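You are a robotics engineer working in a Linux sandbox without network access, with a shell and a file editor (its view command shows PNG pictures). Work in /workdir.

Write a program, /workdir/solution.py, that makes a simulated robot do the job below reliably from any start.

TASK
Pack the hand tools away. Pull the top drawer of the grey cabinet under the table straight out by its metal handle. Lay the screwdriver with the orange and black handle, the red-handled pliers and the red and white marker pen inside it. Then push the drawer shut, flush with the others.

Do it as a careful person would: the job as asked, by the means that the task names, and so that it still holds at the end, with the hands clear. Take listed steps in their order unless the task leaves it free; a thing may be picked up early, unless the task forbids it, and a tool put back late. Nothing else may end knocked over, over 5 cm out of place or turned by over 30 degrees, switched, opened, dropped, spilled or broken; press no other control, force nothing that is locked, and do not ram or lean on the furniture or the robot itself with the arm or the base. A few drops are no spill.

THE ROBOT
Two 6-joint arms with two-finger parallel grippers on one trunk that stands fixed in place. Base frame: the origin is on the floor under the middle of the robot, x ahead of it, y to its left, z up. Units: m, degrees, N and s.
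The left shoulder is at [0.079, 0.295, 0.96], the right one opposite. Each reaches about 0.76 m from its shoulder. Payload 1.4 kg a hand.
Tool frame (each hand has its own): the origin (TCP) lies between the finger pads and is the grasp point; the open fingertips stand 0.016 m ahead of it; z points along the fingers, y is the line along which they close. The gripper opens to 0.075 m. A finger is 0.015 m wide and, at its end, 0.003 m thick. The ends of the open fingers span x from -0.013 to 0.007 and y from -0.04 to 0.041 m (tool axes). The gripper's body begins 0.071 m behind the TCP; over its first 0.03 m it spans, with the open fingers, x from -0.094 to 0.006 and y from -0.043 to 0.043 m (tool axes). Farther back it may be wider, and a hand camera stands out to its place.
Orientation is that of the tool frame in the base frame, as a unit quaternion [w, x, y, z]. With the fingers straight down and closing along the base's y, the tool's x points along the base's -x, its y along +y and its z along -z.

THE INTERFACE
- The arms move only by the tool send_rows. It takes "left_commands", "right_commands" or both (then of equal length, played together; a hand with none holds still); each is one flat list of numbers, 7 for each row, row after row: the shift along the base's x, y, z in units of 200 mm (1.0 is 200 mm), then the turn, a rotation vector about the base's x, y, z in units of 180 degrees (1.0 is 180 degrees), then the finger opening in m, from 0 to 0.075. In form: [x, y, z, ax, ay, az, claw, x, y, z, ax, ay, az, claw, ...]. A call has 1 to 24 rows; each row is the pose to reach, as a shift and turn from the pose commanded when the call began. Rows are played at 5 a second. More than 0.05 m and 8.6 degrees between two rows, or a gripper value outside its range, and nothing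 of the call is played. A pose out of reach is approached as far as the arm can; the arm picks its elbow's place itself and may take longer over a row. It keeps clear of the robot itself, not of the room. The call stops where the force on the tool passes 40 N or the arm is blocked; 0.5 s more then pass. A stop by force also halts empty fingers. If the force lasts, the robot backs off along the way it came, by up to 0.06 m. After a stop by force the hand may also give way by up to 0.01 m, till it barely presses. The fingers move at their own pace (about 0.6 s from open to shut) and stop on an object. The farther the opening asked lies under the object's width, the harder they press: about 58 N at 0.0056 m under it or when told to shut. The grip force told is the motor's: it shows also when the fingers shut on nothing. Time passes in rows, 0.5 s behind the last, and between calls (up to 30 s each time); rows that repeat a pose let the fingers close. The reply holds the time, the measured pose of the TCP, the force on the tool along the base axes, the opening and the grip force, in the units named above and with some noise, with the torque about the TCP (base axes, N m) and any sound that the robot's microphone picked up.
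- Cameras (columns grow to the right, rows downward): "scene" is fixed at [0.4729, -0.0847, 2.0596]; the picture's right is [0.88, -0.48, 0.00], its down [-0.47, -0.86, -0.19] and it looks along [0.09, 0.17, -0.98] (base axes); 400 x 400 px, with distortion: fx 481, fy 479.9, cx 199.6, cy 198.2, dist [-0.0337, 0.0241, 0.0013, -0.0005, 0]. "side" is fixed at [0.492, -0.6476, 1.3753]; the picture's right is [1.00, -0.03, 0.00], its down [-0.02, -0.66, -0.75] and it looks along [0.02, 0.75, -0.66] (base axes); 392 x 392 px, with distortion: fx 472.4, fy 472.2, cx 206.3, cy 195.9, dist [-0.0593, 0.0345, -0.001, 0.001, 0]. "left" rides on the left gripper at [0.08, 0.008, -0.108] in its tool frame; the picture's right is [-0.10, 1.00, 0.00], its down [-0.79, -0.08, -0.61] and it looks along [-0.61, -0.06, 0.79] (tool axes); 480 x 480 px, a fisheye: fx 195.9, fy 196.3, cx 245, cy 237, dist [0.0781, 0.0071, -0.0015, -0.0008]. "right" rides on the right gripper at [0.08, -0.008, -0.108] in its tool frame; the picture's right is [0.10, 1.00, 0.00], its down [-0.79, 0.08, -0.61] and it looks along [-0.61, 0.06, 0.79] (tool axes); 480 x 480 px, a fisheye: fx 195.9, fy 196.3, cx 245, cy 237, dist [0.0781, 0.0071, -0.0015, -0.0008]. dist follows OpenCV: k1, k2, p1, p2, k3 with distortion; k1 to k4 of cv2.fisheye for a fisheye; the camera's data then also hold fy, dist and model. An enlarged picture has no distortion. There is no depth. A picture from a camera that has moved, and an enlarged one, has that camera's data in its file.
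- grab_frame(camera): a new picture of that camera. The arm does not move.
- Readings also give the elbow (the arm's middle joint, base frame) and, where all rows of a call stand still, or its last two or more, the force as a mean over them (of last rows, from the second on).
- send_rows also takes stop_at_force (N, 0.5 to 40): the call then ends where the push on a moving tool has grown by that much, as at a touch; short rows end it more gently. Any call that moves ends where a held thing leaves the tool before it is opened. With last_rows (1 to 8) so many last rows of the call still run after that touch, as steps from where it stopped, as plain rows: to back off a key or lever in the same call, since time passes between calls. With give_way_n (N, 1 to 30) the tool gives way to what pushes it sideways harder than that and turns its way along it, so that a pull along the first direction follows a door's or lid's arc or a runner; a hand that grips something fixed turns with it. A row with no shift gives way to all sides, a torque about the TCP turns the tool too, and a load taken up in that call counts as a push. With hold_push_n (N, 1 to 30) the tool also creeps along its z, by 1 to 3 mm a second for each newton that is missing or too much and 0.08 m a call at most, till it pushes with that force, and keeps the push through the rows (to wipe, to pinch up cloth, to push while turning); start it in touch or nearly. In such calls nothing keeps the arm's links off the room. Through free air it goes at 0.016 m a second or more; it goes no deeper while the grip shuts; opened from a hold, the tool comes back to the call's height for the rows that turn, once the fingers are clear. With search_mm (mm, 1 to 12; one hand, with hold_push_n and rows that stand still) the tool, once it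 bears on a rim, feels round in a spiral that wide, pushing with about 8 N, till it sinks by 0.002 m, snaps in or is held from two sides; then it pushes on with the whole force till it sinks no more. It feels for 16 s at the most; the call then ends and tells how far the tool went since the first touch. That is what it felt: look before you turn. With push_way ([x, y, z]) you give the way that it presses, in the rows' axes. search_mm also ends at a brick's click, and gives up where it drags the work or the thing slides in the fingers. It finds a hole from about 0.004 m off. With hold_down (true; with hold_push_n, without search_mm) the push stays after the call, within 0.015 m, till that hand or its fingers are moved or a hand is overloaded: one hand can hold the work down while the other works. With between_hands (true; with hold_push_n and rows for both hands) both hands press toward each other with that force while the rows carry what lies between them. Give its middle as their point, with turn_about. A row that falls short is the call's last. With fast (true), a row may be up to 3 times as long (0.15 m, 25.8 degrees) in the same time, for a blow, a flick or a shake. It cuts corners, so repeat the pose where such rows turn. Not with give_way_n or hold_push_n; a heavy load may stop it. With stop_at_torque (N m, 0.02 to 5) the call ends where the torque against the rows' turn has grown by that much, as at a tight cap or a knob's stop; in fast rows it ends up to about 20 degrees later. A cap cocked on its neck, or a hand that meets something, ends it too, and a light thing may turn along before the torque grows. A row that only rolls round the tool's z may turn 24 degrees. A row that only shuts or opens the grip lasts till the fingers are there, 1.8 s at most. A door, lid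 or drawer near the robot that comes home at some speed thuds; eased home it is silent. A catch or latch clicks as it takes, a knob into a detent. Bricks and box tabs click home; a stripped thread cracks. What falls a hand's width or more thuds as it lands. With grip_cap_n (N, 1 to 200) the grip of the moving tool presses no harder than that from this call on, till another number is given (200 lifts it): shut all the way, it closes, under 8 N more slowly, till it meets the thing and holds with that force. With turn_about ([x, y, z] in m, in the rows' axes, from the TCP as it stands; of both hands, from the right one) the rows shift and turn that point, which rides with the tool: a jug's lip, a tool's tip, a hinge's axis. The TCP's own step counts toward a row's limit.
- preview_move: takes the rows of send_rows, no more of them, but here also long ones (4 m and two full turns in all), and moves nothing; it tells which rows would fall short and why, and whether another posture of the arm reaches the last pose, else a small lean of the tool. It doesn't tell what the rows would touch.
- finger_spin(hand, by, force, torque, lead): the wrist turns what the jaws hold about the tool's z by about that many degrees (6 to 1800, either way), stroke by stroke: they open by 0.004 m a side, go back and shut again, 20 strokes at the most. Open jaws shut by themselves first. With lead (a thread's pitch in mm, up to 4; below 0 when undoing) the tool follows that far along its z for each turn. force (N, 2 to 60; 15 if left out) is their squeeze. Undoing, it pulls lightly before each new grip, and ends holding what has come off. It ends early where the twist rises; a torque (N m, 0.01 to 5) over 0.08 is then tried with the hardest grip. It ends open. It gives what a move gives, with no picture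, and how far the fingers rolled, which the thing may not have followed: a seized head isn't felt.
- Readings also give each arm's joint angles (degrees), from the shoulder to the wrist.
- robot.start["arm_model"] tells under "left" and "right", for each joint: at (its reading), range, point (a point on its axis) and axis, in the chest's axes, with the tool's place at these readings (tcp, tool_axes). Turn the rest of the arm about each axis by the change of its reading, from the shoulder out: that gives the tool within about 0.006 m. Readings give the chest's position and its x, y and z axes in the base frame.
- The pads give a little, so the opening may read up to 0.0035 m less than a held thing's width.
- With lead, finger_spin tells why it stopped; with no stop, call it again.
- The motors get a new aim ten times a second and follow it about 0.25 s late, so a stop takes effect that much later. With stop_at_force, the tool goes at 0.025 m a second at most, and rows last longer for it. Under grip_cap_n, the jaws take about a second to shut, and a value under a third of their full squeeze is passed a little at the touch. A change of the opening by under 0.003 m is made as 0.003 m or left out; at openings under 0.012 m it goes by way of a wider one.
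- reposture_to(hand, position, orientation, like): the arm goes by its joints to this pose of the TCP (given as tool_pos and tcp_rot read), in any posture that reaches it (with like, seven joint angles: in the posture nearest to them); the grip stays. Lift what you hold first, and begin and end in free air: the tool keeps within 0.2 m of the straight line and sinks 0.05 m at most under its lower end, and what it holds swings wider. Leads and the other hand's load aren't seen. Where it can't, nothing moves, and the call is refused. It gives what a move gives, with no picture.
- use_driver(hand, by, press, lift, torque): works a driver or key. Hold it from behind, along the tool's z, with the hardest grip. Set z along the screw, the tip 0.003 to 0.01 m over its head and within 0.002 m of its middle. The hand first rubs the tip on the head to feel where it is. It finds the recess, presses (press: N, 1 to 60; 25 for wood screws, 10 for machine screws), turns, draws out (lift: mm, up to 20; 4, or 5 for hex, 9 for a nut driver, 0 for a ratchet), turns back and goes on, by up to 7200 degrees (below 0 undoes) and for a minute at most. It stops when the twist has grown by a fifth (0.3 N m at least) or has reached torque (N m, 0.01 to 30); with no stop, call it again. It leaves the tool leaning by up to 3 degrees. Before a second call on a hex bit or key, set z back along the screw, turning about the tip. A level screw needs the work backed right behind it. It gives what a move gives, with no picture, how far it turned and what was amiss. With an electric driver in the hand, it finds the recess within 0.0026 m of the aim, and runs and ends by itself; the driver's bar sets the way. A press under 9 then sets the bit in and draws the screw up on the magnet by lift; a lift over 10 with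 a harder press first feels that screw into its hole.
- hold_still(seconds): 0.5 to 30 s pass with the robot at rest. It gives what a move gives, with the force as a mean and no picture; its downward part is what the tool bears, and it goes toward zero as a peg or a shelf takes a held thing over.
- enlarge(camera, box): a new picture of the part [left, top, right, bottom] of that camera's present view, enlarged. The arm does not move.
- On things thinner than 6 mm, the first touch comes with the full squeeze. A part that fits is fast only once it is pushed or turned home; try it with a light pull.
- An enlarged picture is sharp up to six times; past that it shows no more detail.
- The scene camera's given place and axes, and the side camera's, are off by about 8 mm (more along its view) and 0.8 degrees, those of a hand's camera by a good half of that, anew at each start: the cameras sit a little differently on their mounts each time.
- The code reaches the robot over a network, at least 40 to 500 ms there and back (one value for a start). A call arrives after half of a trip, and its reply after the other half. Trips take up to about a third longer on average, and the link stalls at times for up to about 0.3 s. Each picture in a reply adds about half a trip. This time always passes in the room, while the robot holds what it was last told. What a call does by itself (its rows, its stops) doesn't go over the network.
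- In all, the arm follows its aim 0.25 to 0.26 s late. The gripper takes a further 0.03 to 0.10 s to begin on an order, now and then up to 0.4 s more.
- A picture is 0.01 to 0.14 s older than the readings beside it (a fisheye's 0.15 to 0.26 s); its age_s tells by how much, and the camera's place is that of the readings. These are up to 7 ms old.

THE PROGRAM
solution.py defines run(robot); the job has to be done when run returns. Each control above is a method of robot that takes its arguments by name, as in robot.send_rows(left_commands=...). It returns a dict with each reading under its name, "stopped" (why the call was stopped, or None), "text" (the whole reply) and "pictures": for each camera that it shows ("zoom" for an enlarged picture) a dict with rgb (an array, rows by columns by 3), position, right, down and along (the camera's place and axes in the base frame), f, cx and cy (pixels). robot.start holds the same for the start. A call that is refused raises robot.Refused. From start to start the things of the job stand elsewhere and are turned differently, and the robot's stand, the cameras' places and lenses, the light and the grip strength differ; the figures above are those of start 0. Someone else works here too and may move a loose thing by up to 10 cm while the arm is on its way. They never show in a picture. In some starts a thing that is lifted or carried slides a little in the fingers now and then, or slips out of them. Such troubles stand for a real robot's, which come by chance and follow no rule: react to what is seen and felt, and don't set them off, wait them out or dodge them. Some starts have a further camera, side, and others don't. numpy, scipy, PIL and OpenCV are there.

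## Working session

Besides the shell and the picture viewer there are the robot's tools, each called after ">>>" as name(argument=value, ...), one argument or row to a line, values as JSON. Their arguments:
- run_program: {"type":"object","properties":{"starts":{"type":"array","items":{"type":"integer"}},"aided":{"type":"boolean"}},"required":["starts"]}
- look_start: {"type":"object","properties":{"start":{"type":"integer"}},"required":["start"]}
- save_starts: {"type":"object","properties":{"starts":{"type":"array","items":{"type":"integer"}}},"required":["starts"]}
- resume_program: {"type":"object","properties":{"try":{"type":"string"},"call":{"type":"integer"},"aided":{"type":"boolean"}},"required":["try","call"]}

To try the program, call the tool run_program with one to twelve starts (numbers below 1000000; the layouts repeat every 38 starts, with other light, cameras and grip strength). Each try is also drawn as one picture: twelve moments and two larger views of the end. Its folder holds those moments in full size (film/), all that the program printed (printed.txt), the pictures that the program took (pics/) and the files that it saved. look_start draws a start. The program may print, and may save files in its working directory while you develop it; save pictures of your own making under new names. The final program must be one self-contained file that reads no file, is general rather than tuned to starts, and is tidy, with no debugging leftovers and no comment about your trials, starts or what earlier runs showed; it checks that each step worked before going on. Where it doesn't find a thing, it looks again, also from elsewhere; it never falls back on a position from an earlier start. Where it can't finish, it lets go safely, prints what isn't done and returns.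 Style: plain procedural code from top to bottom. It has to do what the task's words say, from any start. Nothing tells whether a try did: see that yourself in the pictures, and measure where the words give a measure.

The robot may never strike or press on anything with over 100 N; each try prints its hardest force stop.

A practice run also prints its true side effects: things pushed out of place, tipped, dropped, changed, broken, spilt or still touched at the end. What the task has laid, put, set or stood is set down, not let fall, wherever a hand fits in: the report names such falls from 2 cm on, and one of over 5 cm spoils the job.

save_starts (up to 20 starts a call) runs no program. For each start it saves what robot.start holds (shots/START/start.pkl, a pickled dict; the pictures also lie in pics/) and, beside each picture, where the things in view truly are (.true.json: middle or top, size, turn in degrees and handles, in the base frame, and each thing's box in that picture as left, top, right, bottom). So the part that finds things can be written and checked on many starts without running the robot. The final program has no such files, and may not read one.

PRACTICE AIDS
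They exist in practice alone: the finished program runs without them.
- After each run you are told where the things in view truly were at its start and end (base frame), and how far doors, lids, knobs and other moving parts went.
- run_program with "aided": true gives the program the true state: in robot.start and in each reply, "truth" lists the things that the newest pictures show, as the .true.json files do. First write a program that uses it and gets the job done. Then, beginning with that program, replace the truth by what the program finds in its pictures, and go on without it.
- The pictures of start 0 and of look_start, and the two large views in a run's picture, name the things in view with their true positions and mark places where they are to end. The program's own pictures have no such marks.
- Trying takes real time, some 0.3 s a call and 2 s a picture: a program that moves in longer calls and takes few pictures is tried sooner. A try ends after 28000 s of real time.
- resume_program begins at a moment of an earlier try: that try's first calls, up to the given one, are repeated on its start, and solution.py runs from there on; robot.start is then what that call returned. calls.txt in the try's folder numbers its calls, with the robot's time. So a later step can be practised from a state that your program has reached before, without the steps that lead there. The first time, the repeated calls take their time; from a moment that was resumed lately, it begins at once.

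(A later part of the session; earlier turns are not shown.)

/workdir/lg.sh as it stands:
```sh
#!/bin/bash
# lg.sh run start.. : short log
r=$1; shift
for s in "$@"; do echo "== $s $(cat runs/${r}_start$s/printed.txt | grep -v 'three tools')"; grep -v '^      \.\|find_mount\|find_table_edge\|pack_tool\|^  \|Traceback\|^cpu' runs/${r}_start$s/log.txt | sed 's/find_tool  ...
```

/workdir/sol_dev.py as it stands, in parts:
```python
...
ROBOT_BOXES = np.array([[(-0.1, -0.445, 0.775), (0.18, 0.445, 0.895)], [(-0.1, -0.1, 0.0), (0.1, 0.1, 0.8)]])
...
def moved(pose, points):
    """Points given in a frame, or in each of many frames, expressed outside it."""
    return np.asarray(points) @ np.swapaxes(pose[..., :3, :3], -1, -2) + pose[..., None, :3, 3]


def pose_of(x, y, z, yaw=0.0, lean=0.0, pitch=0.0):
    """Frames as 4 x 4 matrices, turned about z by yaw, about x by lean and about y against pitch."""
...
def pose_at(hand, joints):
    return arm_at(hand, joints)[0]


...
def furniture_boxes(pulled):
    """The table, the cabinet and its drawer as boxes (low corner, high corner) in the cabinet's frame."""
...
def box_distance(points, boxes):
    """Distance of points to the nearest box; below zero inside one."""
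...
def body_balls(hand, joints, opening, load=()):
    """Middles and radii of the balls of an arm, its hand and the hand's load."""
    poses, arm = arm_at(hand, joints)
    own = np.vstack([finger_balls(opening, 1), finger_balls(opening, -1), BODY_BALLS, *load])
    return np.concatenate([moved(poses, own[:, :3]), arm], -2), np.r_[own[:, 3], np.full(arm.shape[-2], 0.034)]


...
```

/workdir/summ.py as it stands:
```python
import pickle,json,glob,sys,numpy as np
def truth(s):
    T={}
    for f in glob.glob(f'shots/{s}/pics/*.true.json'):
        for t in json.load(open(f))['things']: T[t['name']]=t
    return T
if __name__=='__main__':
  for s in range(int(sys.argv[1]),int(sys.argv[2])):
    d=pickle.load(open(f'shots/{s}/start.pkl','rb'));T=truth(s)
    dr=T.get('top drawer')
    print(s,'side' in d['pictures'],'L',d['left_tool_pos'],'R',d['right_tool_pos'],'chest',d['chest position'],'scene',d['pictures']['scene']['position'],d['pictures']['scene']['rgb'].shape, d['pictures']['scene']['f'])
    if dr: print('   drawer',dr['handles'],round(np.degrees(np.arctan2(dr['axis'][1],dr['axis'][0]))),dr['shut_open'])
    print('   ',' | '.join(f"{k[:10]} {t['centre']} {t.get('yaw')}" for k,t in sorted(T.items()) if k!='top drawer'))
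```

>>> run_program(
  starts=[0,3,4,5,15,26],
  aided=true,
)

```text
start 0: the program ran to its end; ended at 331 s after 153 calls; force stops 0; side effects: none; picture: runs/011_start0/film.png
truly, at the start (base frame, m): top drawer middle [0.621, 0.168, 0.537], slid to 0.0 (shut 0.0, open 0.315); cross screwdriver middle [0.522, 0.294, 0.775], turned 21.0 degrees; pliers middle [0.706, 0.523, 0.768], turned -85.0 degrees; marker pen middle [0.738, 0.085, 0.769], turned -4.0 degrees; parts brush middle [0.594, 0.439, 0.768], turned -37.0 degrees
truly, at the end (base frame, m): top drawer middle [0.621, 0.168, 0.537], slid to -0.0 (shut 0.0, open 0.315); cross screwdriver middle [0.63, 0.263, 0.531], turned 47.0 degrees; pliers middle [0.7, 0.191, 0.523], turned -134.0 degrees; marker pen middle [0.685, 0.25, 0.525], turned 43.0 degrees; parts box lid middle [0.27, 0.834, 0.786], turned to 6.8 degrees (shut 0.0, open 172.0); brush holder middle [0.312, 0.801, 0.769], turned -45.0 degrees; parts box middle [0.27, 0.832, 0.77], turned -45.0 degrees; slot car chassis middle [0.283, 0.828, 0.771], turned -45.0 degrees; slot car chassis middle [0.291, 0.835, 0.771], turned -45.0 degrees; body clip middle [0.319, 0.815, 0.769], turned -45.0 degrees; slot car chassis middle [0.298, 0.842, 0.771], turned -45.0 degrees; parts tray middle [0.456, 0.64, 0.767], turned -45.0 degrees; rear wheelset middle [0.489, 0.625, 0.769], turned -70.0 degrees
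truly, parts that move: top drawer slides from 0 (shut) to 315 (open) mm: 0 at the start, 0 to 286.6 on the way, -0 at the end; parts box lid turns from 0 (shut) to 172 (open) degrees: 6.8 at the start, 6.8 to 6.8 on the way, 6.8 at the end; second drawer slides from 0 (shut) to 315 (open) mm: 0 at the start, 0 to 0 on the way, 0 at the end; third drawer slides from 0 (shut) to 315 (open) mm: 0 at the start, 0 to 0 on the way, 0 at the end; fourth drawer slides from 0 (shut) to 315 (open) mm: 0 at the start, 0 to 0 on the way, 0 at the end; armature tester button slides from 0 (shut) to 3 (open) mm: -0 at the start, -0 to -0 on the way, -0 at the end; bench scale tare button slides from 0 (shut) to 2 (open) mm: -0 at the start, -0 to -0 on the way, -0 at the end; parts box latch turns from 0 (shut) to 110 (open) degrees: 13 at the start, 13 to 13 on the way, 13 at the end
The three tools are in the drawer, and it is shut.

start 3: the program ran to its end; ended at 392 s after 192 calls; force stops 0; side effects: none; picture: runs/011_start3/film.png
truly, at the start (base frame, m): top drawer middle [0.621, 0.168, 0.537], slid to 0.0 (shut 0.0, open 0.315); cross screwdriver middle [0.395, 0.364, 0.775], turned -35.0 degrees; pliers middle [0.754, 0.474, 0.768], turned -49.0 degrees; marker pen middle [0.607, 0.147, 0.769], turned -14.0 degrees; parts brush middle [0.594, 0.439, 0.768], turned -37.0 degrees
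truly, at the end (base frame, m): top drawer middle [0.62, 0.168, 0.537], slid to 0.0001 (shut 0.0, open 0.315); cross screwdriver middle [0.638, 0.263, 0.531], turned 40.0 degrees; pliers middle [0.683, 0.232, 0.523], turned -151.0 degrees; marker pen middle [0.622, 0.157, 0.528], turned 28.0 degrees; parts box latch middle [0.244, 0.81, 0.782], turned to 13.0 degrees (shut 0.0, open 110.0); parts box lid middle [0.27, 0.834, 0.786], turned to 6.8 degrees (shut 0.0, open 172.0); parts box middle [0.27, 0.832, 0.77], turned -45.0 degrees; scorched armature middle [0.436, 0.623, 0.768], turned -53.0 degrees; parts tray middle [0.456, 0.64, 0.767], turned -45.0 degrees; motor armature middle [0.465, 0.661, 0.768], turned -25.0 degrees; rear wheelset middle [0.489, 0.625, 0.769], turned -70.0 degrees
truly, parts that move: top drawer slides from 0 (shut) to 315 (open) mm: 0 at the start, 0 to 291.4 on the way, 0.1 at the end; parts box latch turns from 0 (shut) to 110 (open) degrees: 13 at the start, 13 to 13 on the way, 13 at the end; parts box lid turns from 0 (shut) to 172 (open) degrees: 6.8 at the start, 6.8 to 6.8 on the way, 6.8 at the end; second drawer slides from 0 (shut) to 315 (open) mm: 0 at the start, 0 to 0 on the way, 0 at the end; third drawer slides from 0 (shut) to 315 (open) mm: 0 at the start, 0 to 0 on the way, 0 at the end; fourth drawer slides from 0 (shut) to 315 (open) mm: 0 at the start, 0 to 0 on the way, 0 at the end; armature tester button slides from 0 (shut) to 3 (open) mm: -0 at the start, -0 to -0 on the way, -0 at the end; gauss meter button slides from 0 (shut) to 3 (open) mm: -0 at the start, -0 to -0 on the way, -0 at the end
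The three tools are in the drawer, and it is shut.

start 4: the program ran to its end; ended at 428 s after 229 calls; force stops 0; side effects: none; picture: runs/011_start4/film.png
truly, at the start (base frame, m): top drawer middle [0.656, 0.133, 0.537], slid to 0.0 (shut 0.0, open 0.315); cross screwdriver middle [0.323, 0.298, 0.775], turned 106.0 degrees; pliers middle [0.702, 0.476, 0.768], turned 123.0 degrees; marker pen middle [0.715, 0.035, 0.769], turned -121.0 degrees
truly, at the end (base frame, m): top drawer middle [0.656, 0.133, 0.537], slid to -0.0 (shut 0.0, open 0.315); cross screwdriver middle [0.672, 0.257, 0.531], turned 52.0 degrees; pliers middle [0.731, 0.154, 0.523], turned 59.0 degrees; marker pen middle [0.705, 0.236, 0.523], turned -108.0 degrees; parts box middle [0.305, 0.797, 0.77], turned -45.0 degrees; scorched armature middle [0.472, 0.588, 0.768], turned -53.0 degrees; parts tray middle [0.491, 0.605, 0.767], turned -45.0 degrees; throttle plunger middle [0.107, 0.984, 0.81], slid to -0.0 (shut 0.0, open 0.013); speed controller middle [0.113, 0.99, 0.779], turned -45.0 degrees; rear wheelset middle [0.525, 0.59, 0.769], turned -70.0 degrees
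truly, parts that move: top drawer slides from 0 (shut) to 315 (open) mm: 0 at the start, 0 to 299.8 on the way, -0 at the end; parts box latch turns from 0 (shut) to 110 (open) degrees: 13 at the start, 13 to 13 on the way, 13 at the end; parts box lid turns from 0 (shut) to 172 (open) degrees: 6.8 at the start, 6.8 to 6.8 on the way, 6.8 at the end; second drawer slides from 0 (shut) to 315 (open) mm: 0 at the start, 0 to 0 on the way, 0 at the end; third drawer slides from 0 (shut) to 315 (open) mm: 0 at the start, 0 to 0 on the way, 0 at the end; throttle plunger slides from 0 (shut) to 13 (open) mm: -0 at the start, -0 to -0 on the way, -0 at the end; fourth drawer slides from 0 (shut) to 315 (open) mm: 0 at the start, 0 to 0 on the way, 0 at the end; fifth drawer slides from 0 (shut) to 315 (open) mm: 0 at the start, 0 to 0 on the way, 0 at the end
The three tools are in the drawer, and it is shut.

start 5: the program ran to its end; ended at 303 s after 163 calls; force stops 1, the hardest at 40 N; side effects: pliers was let fall 2 cm into its place; picture: runs/011_start5/film.png
truly, at the start (base frame, m): top drawer middle [0.585, 0.133, 0.537], slid to 0.0 (shut 0.0, open 0.315); cross screwdriver middle [0.251, 0.301, 0.775], turned 162.0 degrees; pliers middle [0.582, 0.513, 0.768], turned -49.0 degrees; marker pen middle [0.67, 0.07, 0.769], turned 136.0 degrees; parts brush middle [0.558, 0.403, 0.768], turned -37.0 degrees
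truly, at the end (base frame, m): top drawer middle [0.569, 0.117, 0.537], slid to 0.0224 (shut 0.0, open 0.315); cross screwdriver middle [0.505, 0.137, 0.558], turned 178.0 degrees; pliers middle [0.618, 0.1, 0.523], turned -127.0 degrees; marker pen middle [0.672, 0.19, 0.523], turned 146.0 degrees; parts box latch middle [0.208, 0.774, 0.782], turned to 13.0 degrees (shut 0.0, open 110.0); parts box lid middle [0.235, 0.798, 0.786], turned to 6.8 degrees (shut 0.0, open 172.0); brush holder middle [0.277, 0.766, 0.769], turned -45.0 degrees; slot car chassis middle [0.248, 0.793, 0.771], turned -45.0 degrees; parts box middle [0.235, 0.797, 0.77], turned -45.0 degrees; slot car chassis middle [0.256, 0.799, 0.771], turned -45.0 degrees; body clip middle [0.284, 0.78, 0.769], turned -45.0 degrees; slot car chassis middle [0.263, 0.806, 0.771], turned -45.0 degrees; parts tray middle [0.42, 0.605, 0.767], turned -45.0 degrees; rear wheelset middle [0.454, 0.59, 0.769], turned -70.0 degrees; gauss meter button middle [0.494, 0.725, 0.787], slid to -0.0 (shut 0.0, open 0.003); speed controller middle [0.042, 0.99, 0.779], turned -45.0 degrees
truly, parts that move: top drawer slides from 0 (shut) to 315 (open) mm: 0 at the start, 0 to 289.7 on the way, 22.4 at the end; parts box latch turns from 0 (shut) to 110 (open) degrees: 13 at the start, 13 to 13 on the way, 13 at the end; parts box lid turns from 0 (shut) to 172 (open) degrees: 6.8 at the start, 6.8 to 6.8 on the way, 6.8 at the end; second drawer slides from 0 (shut) to 315 (open) mm: 0 at the start, 0 to 0 on the way, 0 at the end; third drawer slides from 0 (shut) to 315 (open) mm: 0 at the start, 0 to 0 on the way, 0 at the end; armature tester button slides from 0 (shut) to 3 (open) mm: -0 at the start, -0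 to -0 on the way, -0 at the end; bench scale tare button slides from 0 (shut) to 2 (open) mm: -0 at the start, -0 to -0 on the way, -0 at the end; fourth drawer slides from 0 (shut) to 315 (open) mm: 0 at the start, 0 to 0 on the way, 0 at the end
Not done: the drawer is not shut.

start 15: the program ran to its end; ended at 327 s after 183 calls; force stops 0; side effects: none; picture: runs/011_start15/film.png
truly, at the start (base frame, m): top drawer middle [0.656, 0.062, 0.537], slid to 0.0 (shut 0.0, open 0.315); cross screwdriver middle [0.369, 0.296, 0.775], turned -128.0 degrees; pliers middle [0.727, 0.439, 0.768], turned 119.0 degrees; marker pen middle [0.58, 0.164, 0.769], turned 72.0 degrees; parts brush middle [0.629, 0.332, 0.768], turned -37.0 degrees; scorched armature middle [0.472, 0.517, 0.768], turned -53.0 degrees; split tyre middle [0.453, 0.544, 0.767], turned -45.0 degrees; rear wheelset middle [0.525, 0.519, 0.769], turned -70.0 degrees; parts tray middle [0.491, 0.534, 0.767], turned -45.0 degrees; motor armature middle [0.5, 0.555, 0.768], turned -25.0 degrees; chipped motor magnet middle [0.472, 0.578, 0.768], turned -45.0 degrees
truly, at the end (base frame, m): top drawer middle [0.656, 0.062, 0.537], slid to 0.0001 (shut 0.0, open 0.315); cross screwdriver middle [0.699, 0.161, 0.531], turned 45.0 degrees; pliers middle [0.745, 0.097, 0.523], turned 39.0 degrees; marker pen middle [0.611, 0.056, 0.525], turned -46.0 degrees; parts box latch middle [0.279, 0.704, 0.782], turned to 13.0 degrees (shut 0.0, open 110.0); parts box lid middle [0.306, 0.727, 0.786], turned to 6.8 degrees (shut 0.0, open 172.0); parts box middle [0.306, 0.726, 0.77], turned -45.0 degrees; slot car chassis middle [0.319, 0.722, 0.771], turned -45.0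 degrees; brush holder middle [0.348, 0.695, 0.769], turned -45.0 degrees; body clip middle [0.355, 0.709, 0.769], turned -45.0 degrees; throttle plunger middle [0.107, 0.914, 0.81], slid to -0.0 (shut 0.0, open 0.013); speed controller middle [0.113, 0.919, 0.779], turned -45.0 degrees; parts tray middle [0.491, 0.534, 0.767], turned -45.0 degrees
truly, parts that move: top drawer slides from 0 (shut) to 315 (open) mm: 0 at the start, 0 to 285.5 on the way, 0.1 at the end; parts box latch turns from 0 (shut) to 110 (open) degrees: 13 at the start, 13 to 13 on the way, 13 at the end; parts box lid turns from 0 (shut) to 172 (open) degrees: 6.8 at the start, 6.8 to 6.8 on the way, 6.8 at the end; second drawer slides from 0 (shut) to 315 (open) mm: 0 at the start, 0 to 0 on the way, 0 at the end; third drawer slides from 0 (shut) to 315 (open) mm: 0 at the start, 0 to 0 on the way, 0 at the end; fourth drawer slides from 0 (shut) to 315 (open) mm: 0 at the start, 0 to 0 on the way, 0 at the end; armature tester button slides from 0 (shut) to 3 (open) mm: -0 at the start, -0 to -0 on the way, -0 at the end; gauss meter button slides from 0 (shut) to 3 (open) mm: -0 at the start, -0 to -0 on the way, -0 at the end
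The three tools are in the drawer, and it is shut.

start 26: the program ran to its end; ended at 366 s after 226 calls; force stops 0; side effects: none; picture: runs/011_start26/film.png
truly, at the start (base frame, m): top drawer middle [0.621, 0.097, 0.537], slid to 0.0 (shut 0.0, open 0.315); cross screwdriver middle [0.469, 0.233, 0.775], turned -167.0 degrees; pliers middle [0.748, 0.436, 0.768], turned -41.0 degrees; marker pen middle [0.692, 0.022, 0.769], turned -71.0 degrees; parts brush middle [0.594, 0.368, 0.768], turned -37.0 degrees
truly, at the end (base frame, m): top drawer middle [0.621, 0.097, 0.537], slid to 0.0 (shut 0.0, open 0.315); cross screwdriver middle [0.651, 0.206, 0.531], turned 55.0 degrees; pliers middle [0.697, 0.121, 0.523], turned 47.0 degrees; marker pen middle [0.607, 0.058, 0.527], turned 125.0 degrees; parts box lid middle [0.27, 0.763, 0.786], turned to 6.8 degrees (shut 0.0, open 172.0); parts box middle [0.27, 0.761, 0.77], turned -45.0 degrees; parts tray middle [0.456, 0.569, 0.767], turned -45.0 degrees; speed controller middle [0.078, 0.955, 0.779], turned -45.0 degrees; rear wheelset middle [0.49, 0.554, 0.769], turned -70.0 degrees
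truly, parts that move: top drawer slides from 0 (shut) to 315 (open) mm: 0 at the start, 0 to 300.5 on the way, 0 at the end; parts box lid turns from 0 (shut) to 172 (open) degrees: 6.8 at the start, 6.8 to 6.8 on the way, 6.8 at the end; second drawer slides from 0 (shut) to 315 (open) mm: 0 at the start, 0 to 0 on the way, 0 at the end; third drawer slides from 0 (shut) to 315 (open) mm: 0 at the start, 0 to 0 on the way, 0 at the end; armature tester button slides from 0 (shut) to 3 (open) mm: -0 at the start, -0 to -0 on the way, -0 at the end; bench scale tare button slides from 0 (shut) to 2 (open) mm: -0 at the start, -0 to -0 on the way, -0 at the end; cleaner start button slides from 0 (shut) to 3 (open) mm: -0 at the start, -0 to -0 on the way, -0 at the end; fourth drawer slides from 0 (shut) to 315 (open) mm: 0 at the start, 0 to 0 on the way, 0 at the end
The three tools are in the drawer, and it is shut.
```

```bash
cd /workdir && ./lg.sh 011 5 4 26 15; for s in 0 3; do ./lg.sh 011 $s | grep 'IN\|push\|!!\|rD'; done
```

```text
== 5 Not done: the drawer is not shut.

6 cab ( .859) <-.007,.009,-.005,-1>
9 cab ( .859) <-.006,.005,-.002,-1>
16 open_drawer None .292 true .2871
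18 scr .71 s <.006,-.009,-.015,-1> [L 180 0 -5 5 .4/1.0 <.060,-.040,180>] 
21 scr .74 l <-.010,-.006,-.015,-3> [L 180 0 -5 5 .4/1.0 <.060,-.040,180>] 
24 scr .79 l <-.006,-.005,-.015,-3> fd .001 pick True fd .008 
55 lay True TRUE<.037,-.044,.581,174>t35
60 scr .62 rD <.016,.009,-.065,5>
62 pli .84 sp-.08 s <-.012,.013,-.008,-1> [L 180 2 -5 -5 1.6/2.6 <.120,.040,15>] 
65 pli .88 sp.01 l <-.004,.019,-.008,-2> [L 180 2 -5 -5 1.8/2.8 <.120,.040,15>] 
68 pli .88 sp.01 l <-.005,.015,-.008,-2> fd .003 pick True fd .026 
## moved 92 pliers [ 2. . -25.] -1.0
## moved 93 cross screwdriver [-11. 13. .] 14.0
94 lay True TRUE<.107,.046,.523,8>t1
99 pli .78 sp-.02 rD <-.000,.005,-.007,-2>
101 mar .86 s <.011,.002,-.009,-2> [L 180 5 10 35 1.7/3.4 <.020,.000,-75>] 
105 mar .82 l <-.024,.003,-.009,-2> [L 180 5 15 40 2.6/5.6 <.020,.000,-90>] 
108 mar .75 l <-.022,.005,-.009,-1> fd .012 pick True 
!! 127 lay/set_down/feel_down/nudge/reach {'the L forearm leant on something, up to 9 N': ''}
!! 128 lay/set_down/feel_down/nudge/reach {'the L forearm leant on something, up to 13 N': ''}
!! 129 lay/set_down/feel_down/nudge/reach {'the L forearm leant on something, up to 18 N': ''}
!! 130 lay/set_down/feel_down/nudge/reach {'the L forearm leant on something, up to 12 N': ''}
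!! 131 lay/set_down/feel_down/nudge/reach {'the L forearm leant on something, up to 14 N': ''}
!! 132 lay/set_down/feel_down/nudge/reach {'the L forearm leant on something, up to 10 N': ''}
!! 133 lay/set_down/feel_down/nudge/reach {'the L forearm leant on something, up to 10 N': ''}
!! 134 lay/set_down/feel_down/nudge/reach {'the L forearm leant on something, up to 13 N': ''}
!! 135 lay/set_down/feel_down/nudge/reach {'the L forearm leant on something, up to 19 N': ''}
!! 136 lay/set_down/feel_down/nudge/reach {'the L forearm leant on something, up to 16 N': ''}
!! 137 lay/set_down/feel_down/nudge/reach stopped in row 1 (L hand): the arm was blocked (forearm on somethin
!! 139 lay/set_down/feel_down/nudge/reach {'the L forearm leant on something, up to 6 N': ''}
!! 140 lay/set_down/feel_down/nudge/reach {'the L forearm leant on something, up to 12 N': ''}
!! 141 lay/set_down/feel_down/nudge/reach {'the L forearm leant on something, up to 10 N': ''} fd .032 
## moved 143 marker pen [ 3. 11. -29.] 4.0
145 lay True TRUE<.008,.021,.523,-79>t54
150 mar .75 rD <-.000,.003,-.007,-2>
IN <.035,-.057,.573,-159>t101 <.110,.046,.523,8>t1 <.008,.021,.523,-79>t54 <.168,.000,.518,100>t0 .2897
161 push_home False (-.006 .068 .550)
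162 shut_drawer False 
== 4 

6 cab ( .827) <-.000,-.006,-.005,1>
9 cab ( .840) <-.003,-.005,-.007,1>
16 open_drawer None .292 true .2977
18 scr .75 s <-.007,.005,-.015,2> [L 180 0 5 15 .4/1.2 <.060,-.040,-165>] 
22 scr .66 l <-.015,-.013,-.015,-6> [L 180 0 5 15 .4/1.3 <.060,-.040,-165>] 
25 scr .56 l <-.013,-.012,-.015,-6> fd -.004 pick False 
45 scr .75 s <-.007,.005,-.015,1> [L 180 2 5 10 .4/1.3 <.060,-.030,180>] 
49 scr .73 l <-.015,-.013,-.015,-6> [L 180 2 5 10 .5/1.4 <.060,-.030,180>] 
52 scr .64 l <-.013,-.013,-.015,-6> fd -.004 pick False 
72 scr .75 s <-.007,.005,-.015,1> [L 180 1 5 10 .5/1.4 <.060,-.040,-165>] 
76 scr .66 l <-.015,-.010,-.015,-6> [L 180 1 5 10 .5/1.4 <.060,-.040,-165>] 
79 scr .56 l <-.013,-.010,-.015,-6> fd .001 pick True fd .002 
109 lay True TRUE<.037,-.062,.531,-167>t0
114 scr .70 rD <-.107,.004,-.015,-176>
116 pli .82 sp-.06 s <.004,.020,-.008,0> [L 180 5 20 30 3.6/5.7 <.100,.050,180>] 
120 pli .86 sp-.04 l <-.015,-.010,-.008,-7> [L 180 5 30 25 5.2/9.9 <.080,.050,180>] 
123 pli .84 sp.00 l <-.014,-.004,-.008,-7> fd .010 pick True 
!! 142 lay/set_down/feel_down/nudge/reach stopped in row 1 (L hand): the arm was blocked (forearm on somethin fd .011 
## moved 145 cross screwdriver [-12. 8. .] -6.0
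146 lay True TRUE<.074,.038,.523,-166>t1
151 pli .80 sp-.00 rD <-.003,.016,-.007,3>
153 mar .79 s <-.002,-.006,-.009,1> [R 180 8 -20 45 5.6/7.2 <.020,-.020,30>] 
156 mar .84 r <.000,.000,-.009,3> [R 180 8 -20 45 5.4/7.0 <.020,-.020,30>] 
159 mar .77 r <.000,.002,-.009,3> fd .004 pick True 
173 lay False TRUE<-.122,.124,.770,6>t36
175 mar .83 s <-.002,-.006,-.010,2> [R 180 8 -15 45 5.8/7.2 <.020,-.020,30>] 
178 mar .84 r <.001,.000,-.010,4> [R 180 8 -20 45 6.4/8.3 <.020,-.020,30>] 
181 mar .77 r <.004,.003,-.010,3> fd .003 pick True fd .010 
## moved 207 marker pen [ -8. 3. -10.] .0
## moved 208 marker pen [-12. 2. -8.] -2.0
209 lay True TRUE<.025,-.037,.523,27>t54
212 mar .79 rD <-.000,-.012,-.007,2>
IN <.033,-.076,.531,-173>t43 <.064,.037,.523,-166>t1 <.025,-.037,.523,27>t54 <.168,-.000,.518,100>t0 .2905
!! 223 run/shut_drawer/push_home/nudge/reach {'heard': 'click'}
227 push_home True (-.028 .069 .566)
228 shut_drawer True 
== 26 

6 cab ( .846) <-.002,-.005,.004,-1>
9 cab ( .827) <.001,-.006,.008,-1>
16 open_drawer None .304 true .3005
18 scr .70 s <.003,.006,-.015,-1> [L 180 0 5 15 .4/1.2 <.060,-.040,-165>] 
21 scr .75 l <-.007,-.005,-.015,-3> [L 180 0 5 15 .4/1.2 <.060,-.040,-165>] 
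24 scr .73 l <-.005,-.005,-.015,-3> fd .000 pick True fd .002 
54 lay True TRUE<.045,-.055,.531,-170>t0
59 scr .68 rD <-.091,.010,-.015,179>
61 pli .83 sp-.04 s <-.001,-.002,-.008,-0> [L 0 3 15 45 4.0/7.8 <-.070,-.120,165>] 
64 pli .87 sp-.02 l <.008,.016,-.008,-1> [L 0 4 20 45 5.3/9.7 <-.070,-.120,165>] 
67 pli .81 sp-.04 l <-.001,.012,-.008,-1> fd .004 pick True fd .011 
92 lay True TRUE<-.064,-.130,.768,169>t1
95 pli .78 sp-.04 s <-.010,.008,-.008,-0> [R 0 0 0 30 .7/1.4 <.060,.030,180>] 
98 pli .84 sp.01 r <.008,.020,-.008,-2> [R 0 0 0 30 .8/1.6 <.060,.030,180>] 
101 pli .81 sp-.03 r <.008,.020,-.008,-2> fd .007 pick True fd .004 
128 lay True TRUE<.067,.037,.523,-178>t1
131 pli .77 sp-.02 rD <.005,.017,-.007,-2>
133 mar .88 s <.004,-.009,-.009,-1> [L 0 2 20 40 3.9/7.2 <.180,.010,75>] 
137 mar .79 l <.018,.008,-.009,-2> [L 0 0 20 45 5.6/9.6 <-.070,-.090,165>] 
140 mar .65 l <-.103,.002,-.009,6> [L 0 2 5 35 1.9/4.5 <.180,-.000,90>] 
143 mar .69 l <.012,.004,-.009,-3> [L 0 1 20 45 4.8/9.2 <-.070,-.090,165>] 
146 mar .65 l <.032,.002,-.009,-3> fd .007 pick True fd .008 
172 lay True TRUE<-.071,-.099,.769,167>t18
175 mar .80 s <-.008,.001,-.009,-2> [R 0 3 5 25 .8/2.0 <.180,.010,-105>] 
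178 mar .83 r <.012,.013,-.009,-2> [R 0 3 5 25 1.2/2.3 <.180,.010,-105>] 
181 mar .80 r <.013,.012,-.009,-2> fd .006 pick True fd .002 
209 lay True TRUE<.175,.018,.527,-100>t92
212 mar .86 rD <.015,-.005,-.011,-2>
IN <.040,-.055,.531,-170>t0 <.067,.037,.523,-178>t1 <.175,.018,.527,-100>t92 <.175,.001,.518,100>t0 .2954
!! 221 run/shut_drawer/push_home/nudge/reach {'heard': 'click'}
224 push_home True (-.030 .074 .574)
225 shut_drawer True 
== 15 

6 cab ( .833) <-.003,-.002,-.008,-0>
9 cab ( .776) <-.009,-.003,-.008,-0>
16 open_drawer None .292 true .2855
18 scr .76 s <-.000,-.003,-.015,-0> [L 180 0 15 15 1.4/3.1 <.060,-.040,-165>] 
21 scr .73 l <-.011,.003,-.015,2> [L 180 0 15 15 1.4/3.1 <.060,-.040,-165>] 
24 scr .70 l <-.006,.003,-.015,3> fd .003 pick True fd .008 
51 lay True TRUE<.027,-.038,.531,180>t0
56 scr .71 rD <-.102,-.014,-.015,-175>
58 pli .85 sp-.02 s <.002,.015,-.008,-0> [L 180 5 25 30 4.5/7.9 <.100,.050,180>] 
62 pli .86 sp-.03 l <-.002,-.000,-.008,0> [L 0 5 -30 -15 5.4/11.1 <-.070,-.150,-165>] 
66 pli .83 sp-.07 l <.006,-.002,-.008,1> fd .010 pick True fd .004 
89 lay True TRUE<-.091,-.148,.768,-158>t1
91 pli .84 sp-.01 s <-.003,.013,-.008,-0> [R 0 0 0 35 .9/1.6 <.040,.030,180>] 
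94 pli .85 sp.00 r <.011,-.002,-.008,3> [R 0 0 0 35 1.2/1.8 <.040,.030,180>] 
97 pli .84 sp.01 r <.014,.002,-.008,3> fd .006 pick True fd .001 
124 lay True TRUE<.035,.039,.523,174>t1
127 pli .80 sp-.02 rD <.005,.002,-.007,4>
129 mar .85 s <-.002,.008,-.009,-1> [L 0 2 -5 25 1.2/2.9 <.180,-.010,90>] 
132 mar .81 l <.008,-.008,-.009,0> [L 0 2 -5 25 1.6/3.2 <.180,-.010,90>] 
135 mar .77 l <.019,-.006,-.009,-0> fd .004 pick True fd .005 
165 lay True TRUE<.158,-.027,.525,89>t18
170 mar .86 rD <.017,.002,-.009,4>
IN <.021,-.039,.531,180>t0 <.033,.039,.523,174>t1 <.158,-.027,.525,89>t18 <.159,.001,.518,99>t0 .2795
!! 178 run/shut_drawer/push_home/nudge/reach {'heard': 'click'}
181 push_home True (-.026 .074 .566)
182 shut_drawer True 
58 scr .71 rD <.006,.001,-.015,5>
97 pli .77 sp-.01 rD <-.020,.006,-.007,5>
138 mar .82 rD <.015,.006,-.009,4>
IN <.055,-.061,.531,-178>t0 <.057,.041,.523,1>t1 <.025,-.013,.525,178>t18 <.165,-.000,.518,100>t0 .2866
!! 147 run/shut_drawer/push_home/nudge/reach {'heard': 'click'}
150 push_home True (-.029 .075 .565)
58 scr .70 rD <.005,.012,-.015,-0>
137 pli .77 sp-.01 rD <-.007,-.008,-.007,2>
177 mar .78 rD <.007,.013,-.012,2>
IN <.054,-.054,.531,175>t0 <.045,-.001,.523,-16>t1 <.141,.009,.528,163>t91 <.170,.003,.518,100>t0 .2912
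!! 185 run/shut_drawer/push_home/nudge/reach {'heard': 'click'}
189 push_home True (-.029 .074 .572)
```

```bash
cd /workdir && cat > cl.sh <<'E'
#!/bin/bash
# cl.sh run start from to : per-call lines
awk -v a=$3 -v b=$4 '/^      \.[0-9]/{n=substr($1,2)+0;p=(n>=a&&n<=b);if(p)printf "\n%s",$0;next} /inhand/{if(p)printf " %s",$0}END{print ""}' runs/$1_start$2/log.txt | sed 's/\([0-9]\)\.[0-9]\?\([] ]\)/\1\2/g; s/  */ /g; s/\[ /[/g; s/ \]/]/g; s/ t[0-9]* / /; s/\. inhand/ih/'
E
chmod +x cl.sh; ./cl.sh 011 5 38 53; ./cl.sh 011 4 33 40; ./cl.sh 011 4 165 173; cat > t19.py <<'E'
import sys,re,pickle,glob
from sol_dev import *
from summ import truth
run,s=sys.argv[1:3];H=truth(int(s)%38)['top drawer']['handles'][0];cab=pose_of(H[0],H[1],0,-135)
L=open(f'runs/{run}_start{s}/log.txt').read()
for n in sys.argv[3:]:
    m=re.search(rf'^      \.{n} (\w).*\[([-\d ]+)\]$',L,re.M);h={'l':'left','r':'right'}[m[1]];q=np.array(m[2].split(),float)
    tcp=np.array(re.search(r'\[([-\d. ]+)\]',m[0])[1].split(),float)/1000
    c=[(np.linalg.norm(pose_at(h,qq)[:3,3]-tcp),tuple(qq)) for a in(1,-1) for b in(1,-1) for d in(1,-1) for qq in [np.array([a*q[0],q[1],q[2],q[3],b*(q[4]-90),d*q[5]])]]
    e,q=min(c);M,r=body_balls(h,np.array(q),.018);C=moved(np.linalg.inv(cab),M)
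    t=box_distance(C,furniture_boxes(.29))-r;b=box_distance(M,ROBOT_BOXES)-r
    print(n,round(e,3),np.round(q),'furn',(t[12:]*1000).round().astype(int),'robot',(b[20:]*1000).round().astype(int))
E
python3 t19.py 011 5 126 127 131 137; python3 t19.py 011 4 140 141 142; grep 'leant' runs/011_start*/log.txt -c
```

```text
 .38 l6 [313 290 775] lag [8 8 13] rot [2 -1 0] F [-0 1 12] gap 0.0317 56 [3 20 133 23 86 -18] ih [14 3 18] 3 13
 .39 l24 [471 103 863] lag [-1 -0 0] rot [-0 -0 0] F [-10 5 -2] gap 0.0317 55 [29 50 59 76 85 -96] ih [21 6 12] 4 17
 .40 l24 [314 -79 660] lag [-2 2 -0] rot [0 0 0] F [-1 1 0] gap 0.0312 56 [59 73 63 48 84 -76] ih [23 1 40] -2 30
 .41 l6 [373 -28 577] lag [-1 -3 4] rot [-0 -0 0] F [0 -1 -0] gap 0.0312 56 [50 85 59 40 85 -86] ih [21 2 40] -2 29
 .42 l2 [379 -30 573] lag [4 -7 15] rot [0 -1 0] F [-4 4 7] gap 0.0312 56 [50 86 57 40 86 -86] ih [21 1 42] -2 30
 .43 l1 [380 -30 572] lag [7 -9 18] rot [0 -1 0] F [0 -4 3] gap 0.0312 55 [50 86 57 40 86 -86] ih [21 2 43] -2 30
 .44 l1 [381 -28 567] lag [8 -7 18] rot [0 -2 0] F [-4 2 7] gap 0.0312 56 [50 87 57 39 87 -86] ih [20 1 45] -2 32
 .45 l1 [382 -27 562] lag [13 -8 18] rot [0 -3 0] F [0 -4 3] gap 0.0312 56 [50 88 57 38 87 -86] ih [20 1 46] -2 33
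 .46 l1 [382 -27 560] lag [17 -9 21] rot [0 -3 0] F [1 -1 6] gap 0.0312 56 [50 88 58 37 88 -86] ih [20 1 46] -2 34
 .47 l1 [379 -27 554] lag [18 -10 20] rot [0 -4 -0] F [-2 2 8] gap 0.0312 56 [50 88 59 35 88 -86] ih [20 0 48] -2 35
 .48 l1 [376 -26 549] lag [18 -10 20] rot [0 -4 -0] F [-0 -1 5] gap 0.0312 55 [51 89 59 34 88 -86] ih [18 0 49] -3 36
 .49 l1 [374 -24 543] lag [17 -9 19] rot [0 -4 -0] F [-3 2 8] gap 0.0312 56 [51 90 59 34 88 -86] ih [18 0 51] -3 38
 .50 l1 [374 -25 542] lag [17 -9 23] rot [0 -3 -0] F [-3 3 10] gap 0.0312 56 [51 90 58 35 88 -85] ih [17 -0 51] -3 38
 .51 l1 [374 -25 542] lag [17 -9 28] rot [0 -3 -0] F [-4 3 12] gap 0.0312 56 [51 91 56 36 88 -85] ih [17 0 52] -3 39
 .52 l1 [375 -25 542] lag [18 -9 22] rot [0 -3 -0] F [2 -4 5] gap 0.0312 56 [51 90 57 35 88 -85] ih [17 0 51] -3 39
 .53 l6 [368 -22 535] lag [11 -6 15] rot [0 -2 -0] F [-0 -0 -0] gap 0.0432 0 [51 91 57 35 87 -85]

 .33 l1 [349 237 776] lag [2 -0 3] rot [0 -0 -0] F [-0 0 0] gap 0.0701 0 [13 18 135 16 79 -66]
 .34 l1 [349 238 775] lag [1 -0 7] rot [0 -0 -0] F [-1 0 7] gap 0.0699 0 [13 18 135 16 79 -66]
 .35 l1 [349 238 774] lag [1 -0 11] rot [0 -0 -0] F [-2 0 12] gap 0.0698 0 [13 18 135 16 79 -66]
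 .36 l1 [349 238 774] lag [2 -0 12] rot [0 -0 -0] F [-5 -0 13] gap 0.0634 25 [13 18 135 15 79 -66]
 .37 l1 [347 237 774] lag [0 -1 12] rot [1 -0 -0] F [-10 -3 14] gap 0.0579 59 [14 18 135 16 80 -65]
 .38 l1 [347 237 774] lag [-0 -1 12] rot [1 -0 -0] F [-9 -2 14] gap 0.0574 60 [14 18 135 16 80 -65]
 .39 l1 [347 237 774] lag [-0 -1 16] rot [1 -0 -0] F [-11 -1 19] gap 0.0574 59 [14 18 135 15 80 -65]
 .40 l6 [347 237 774] lag [-0 -1 16] rot [1 -0 -0] F [-13 -1 19] gap 0.057 59 [14 18 135 16 80 -65] ih [14 13 18] 6 0

 .165 r1 [683 -21 786] lag [0 3 3] rot [-0 0 -0] F [4 3 0] gap 0.0549 0 [23 79 31 23 75 -41]
 .166 r1 [686 -24 785] lag [1 2 7] rot [0 -0 -0] F [-6 -2 2] gap 0.0549 0 [22 80 31 22 75 -41]
 .167 r1 [687 -24 783] lag [2 2 10] rot [0 -0 0] F [-0 1 1] gap 0.0549 0 [22 81 30 22 75 -41]
 .168 r1 [688 -23 780] lag [3 3 9] rot [0 -0 -0] F [-2 -0 1] gap 0.0438 0 [22 81 30 22 75 -41]
 .169 r1 [688 -23 778] lag [3 4 9] rot [0 -0 -0] F [-0 -0 2] gap 0.033 0 [22 81 30 21 75 -41]
 .170 r1 [688 -23 777] lag [3 4 10] rot [0 -1 0] F [2 0 2] gap 0.0221 0 [22 81 32 20 75 -41]
 .171 r1 [688 -23 777] lag [3 4 14] rot [0 -1 0] F [4 2 3] gap 0.0221 0 [22 81 32 20 75 -41]
 .172 r6 [688 -23 777] lag [3 4 14] rot [0 -1 0] F [2 2 2] gap 0.0165 60 [22 81 32 20 75 -41] ih [-1 -1 9] -5 33
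 .173 r24 [669 -10 848] lag [233 86 32] rot [-0 0 -12] F [-0 0 0] gap 0 46 [24 72 32 30 75 -42] ih [13 26 -60] -13 36
126 0.005 [-39.  77.  99. -46.   2.  15.] furn [ 61   6  65  30  18   4  38   5 231 148  91  48 234 150  92  48  15   6] robot [123  89  97 109 158 119 116 119 121 196]
127 0.005 [-39.  77. 100. -47.   2.  15.] furn [ 62   8  61  31  19   5  37   6 231 148  90  47 233 149  91  47  15   6] robot [123  88  95 107 157 117 114 116 118 193]
131 0.004 [-39.  80.  98. -51.   2.  16.] furn [ 66  14  59  30  26   6  26  -9 218 135  77  36 218 135  77  36  12   3] robot [114  85  96 106 149 115 114 116 117 192]
137 0.006 [-40.  84.  94. -53.   4.  17.] furn [ 79  27  59  34  41  19  15 -19 201 119  64  29 202 119  64  28  18   9] robot [100  81  94 104 137 111 112 114 118 190]
140 0.007 [-34.  92.  70. -14. -36. 100.] furn [ 14  78  27  82  32  37  45   8 172 101  54  27 186 108  57  26  18   8] robot [ 94 120 147 169 145 151 166 179 195 275]
141 0.008 [-34.  93.  69. -14. -37. 100.] furn [ 11  75  27  80  29  41  47  13 168  97  51  25 181 104  53  24  19  11] robot [ 92 120 147 169 143 150 166 179 195 276]
142 0.006 [-34.  93.  67. -14. -38. 100.] furn [ 24  88  40  87  41  35  46   8 168  98  52  25 183 106  55  25  17   5] robot [ 92 122 151 174 143 152 170 183 201 281]
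runs/011_start0/log.txt:0
runs/011_start15/log.txt:0
runs/011_start26/log.txt:0
runs/011_start3/log.txt:0
runs/011_start4/log.txt:3
runs/011_start5/log.txt:17
```

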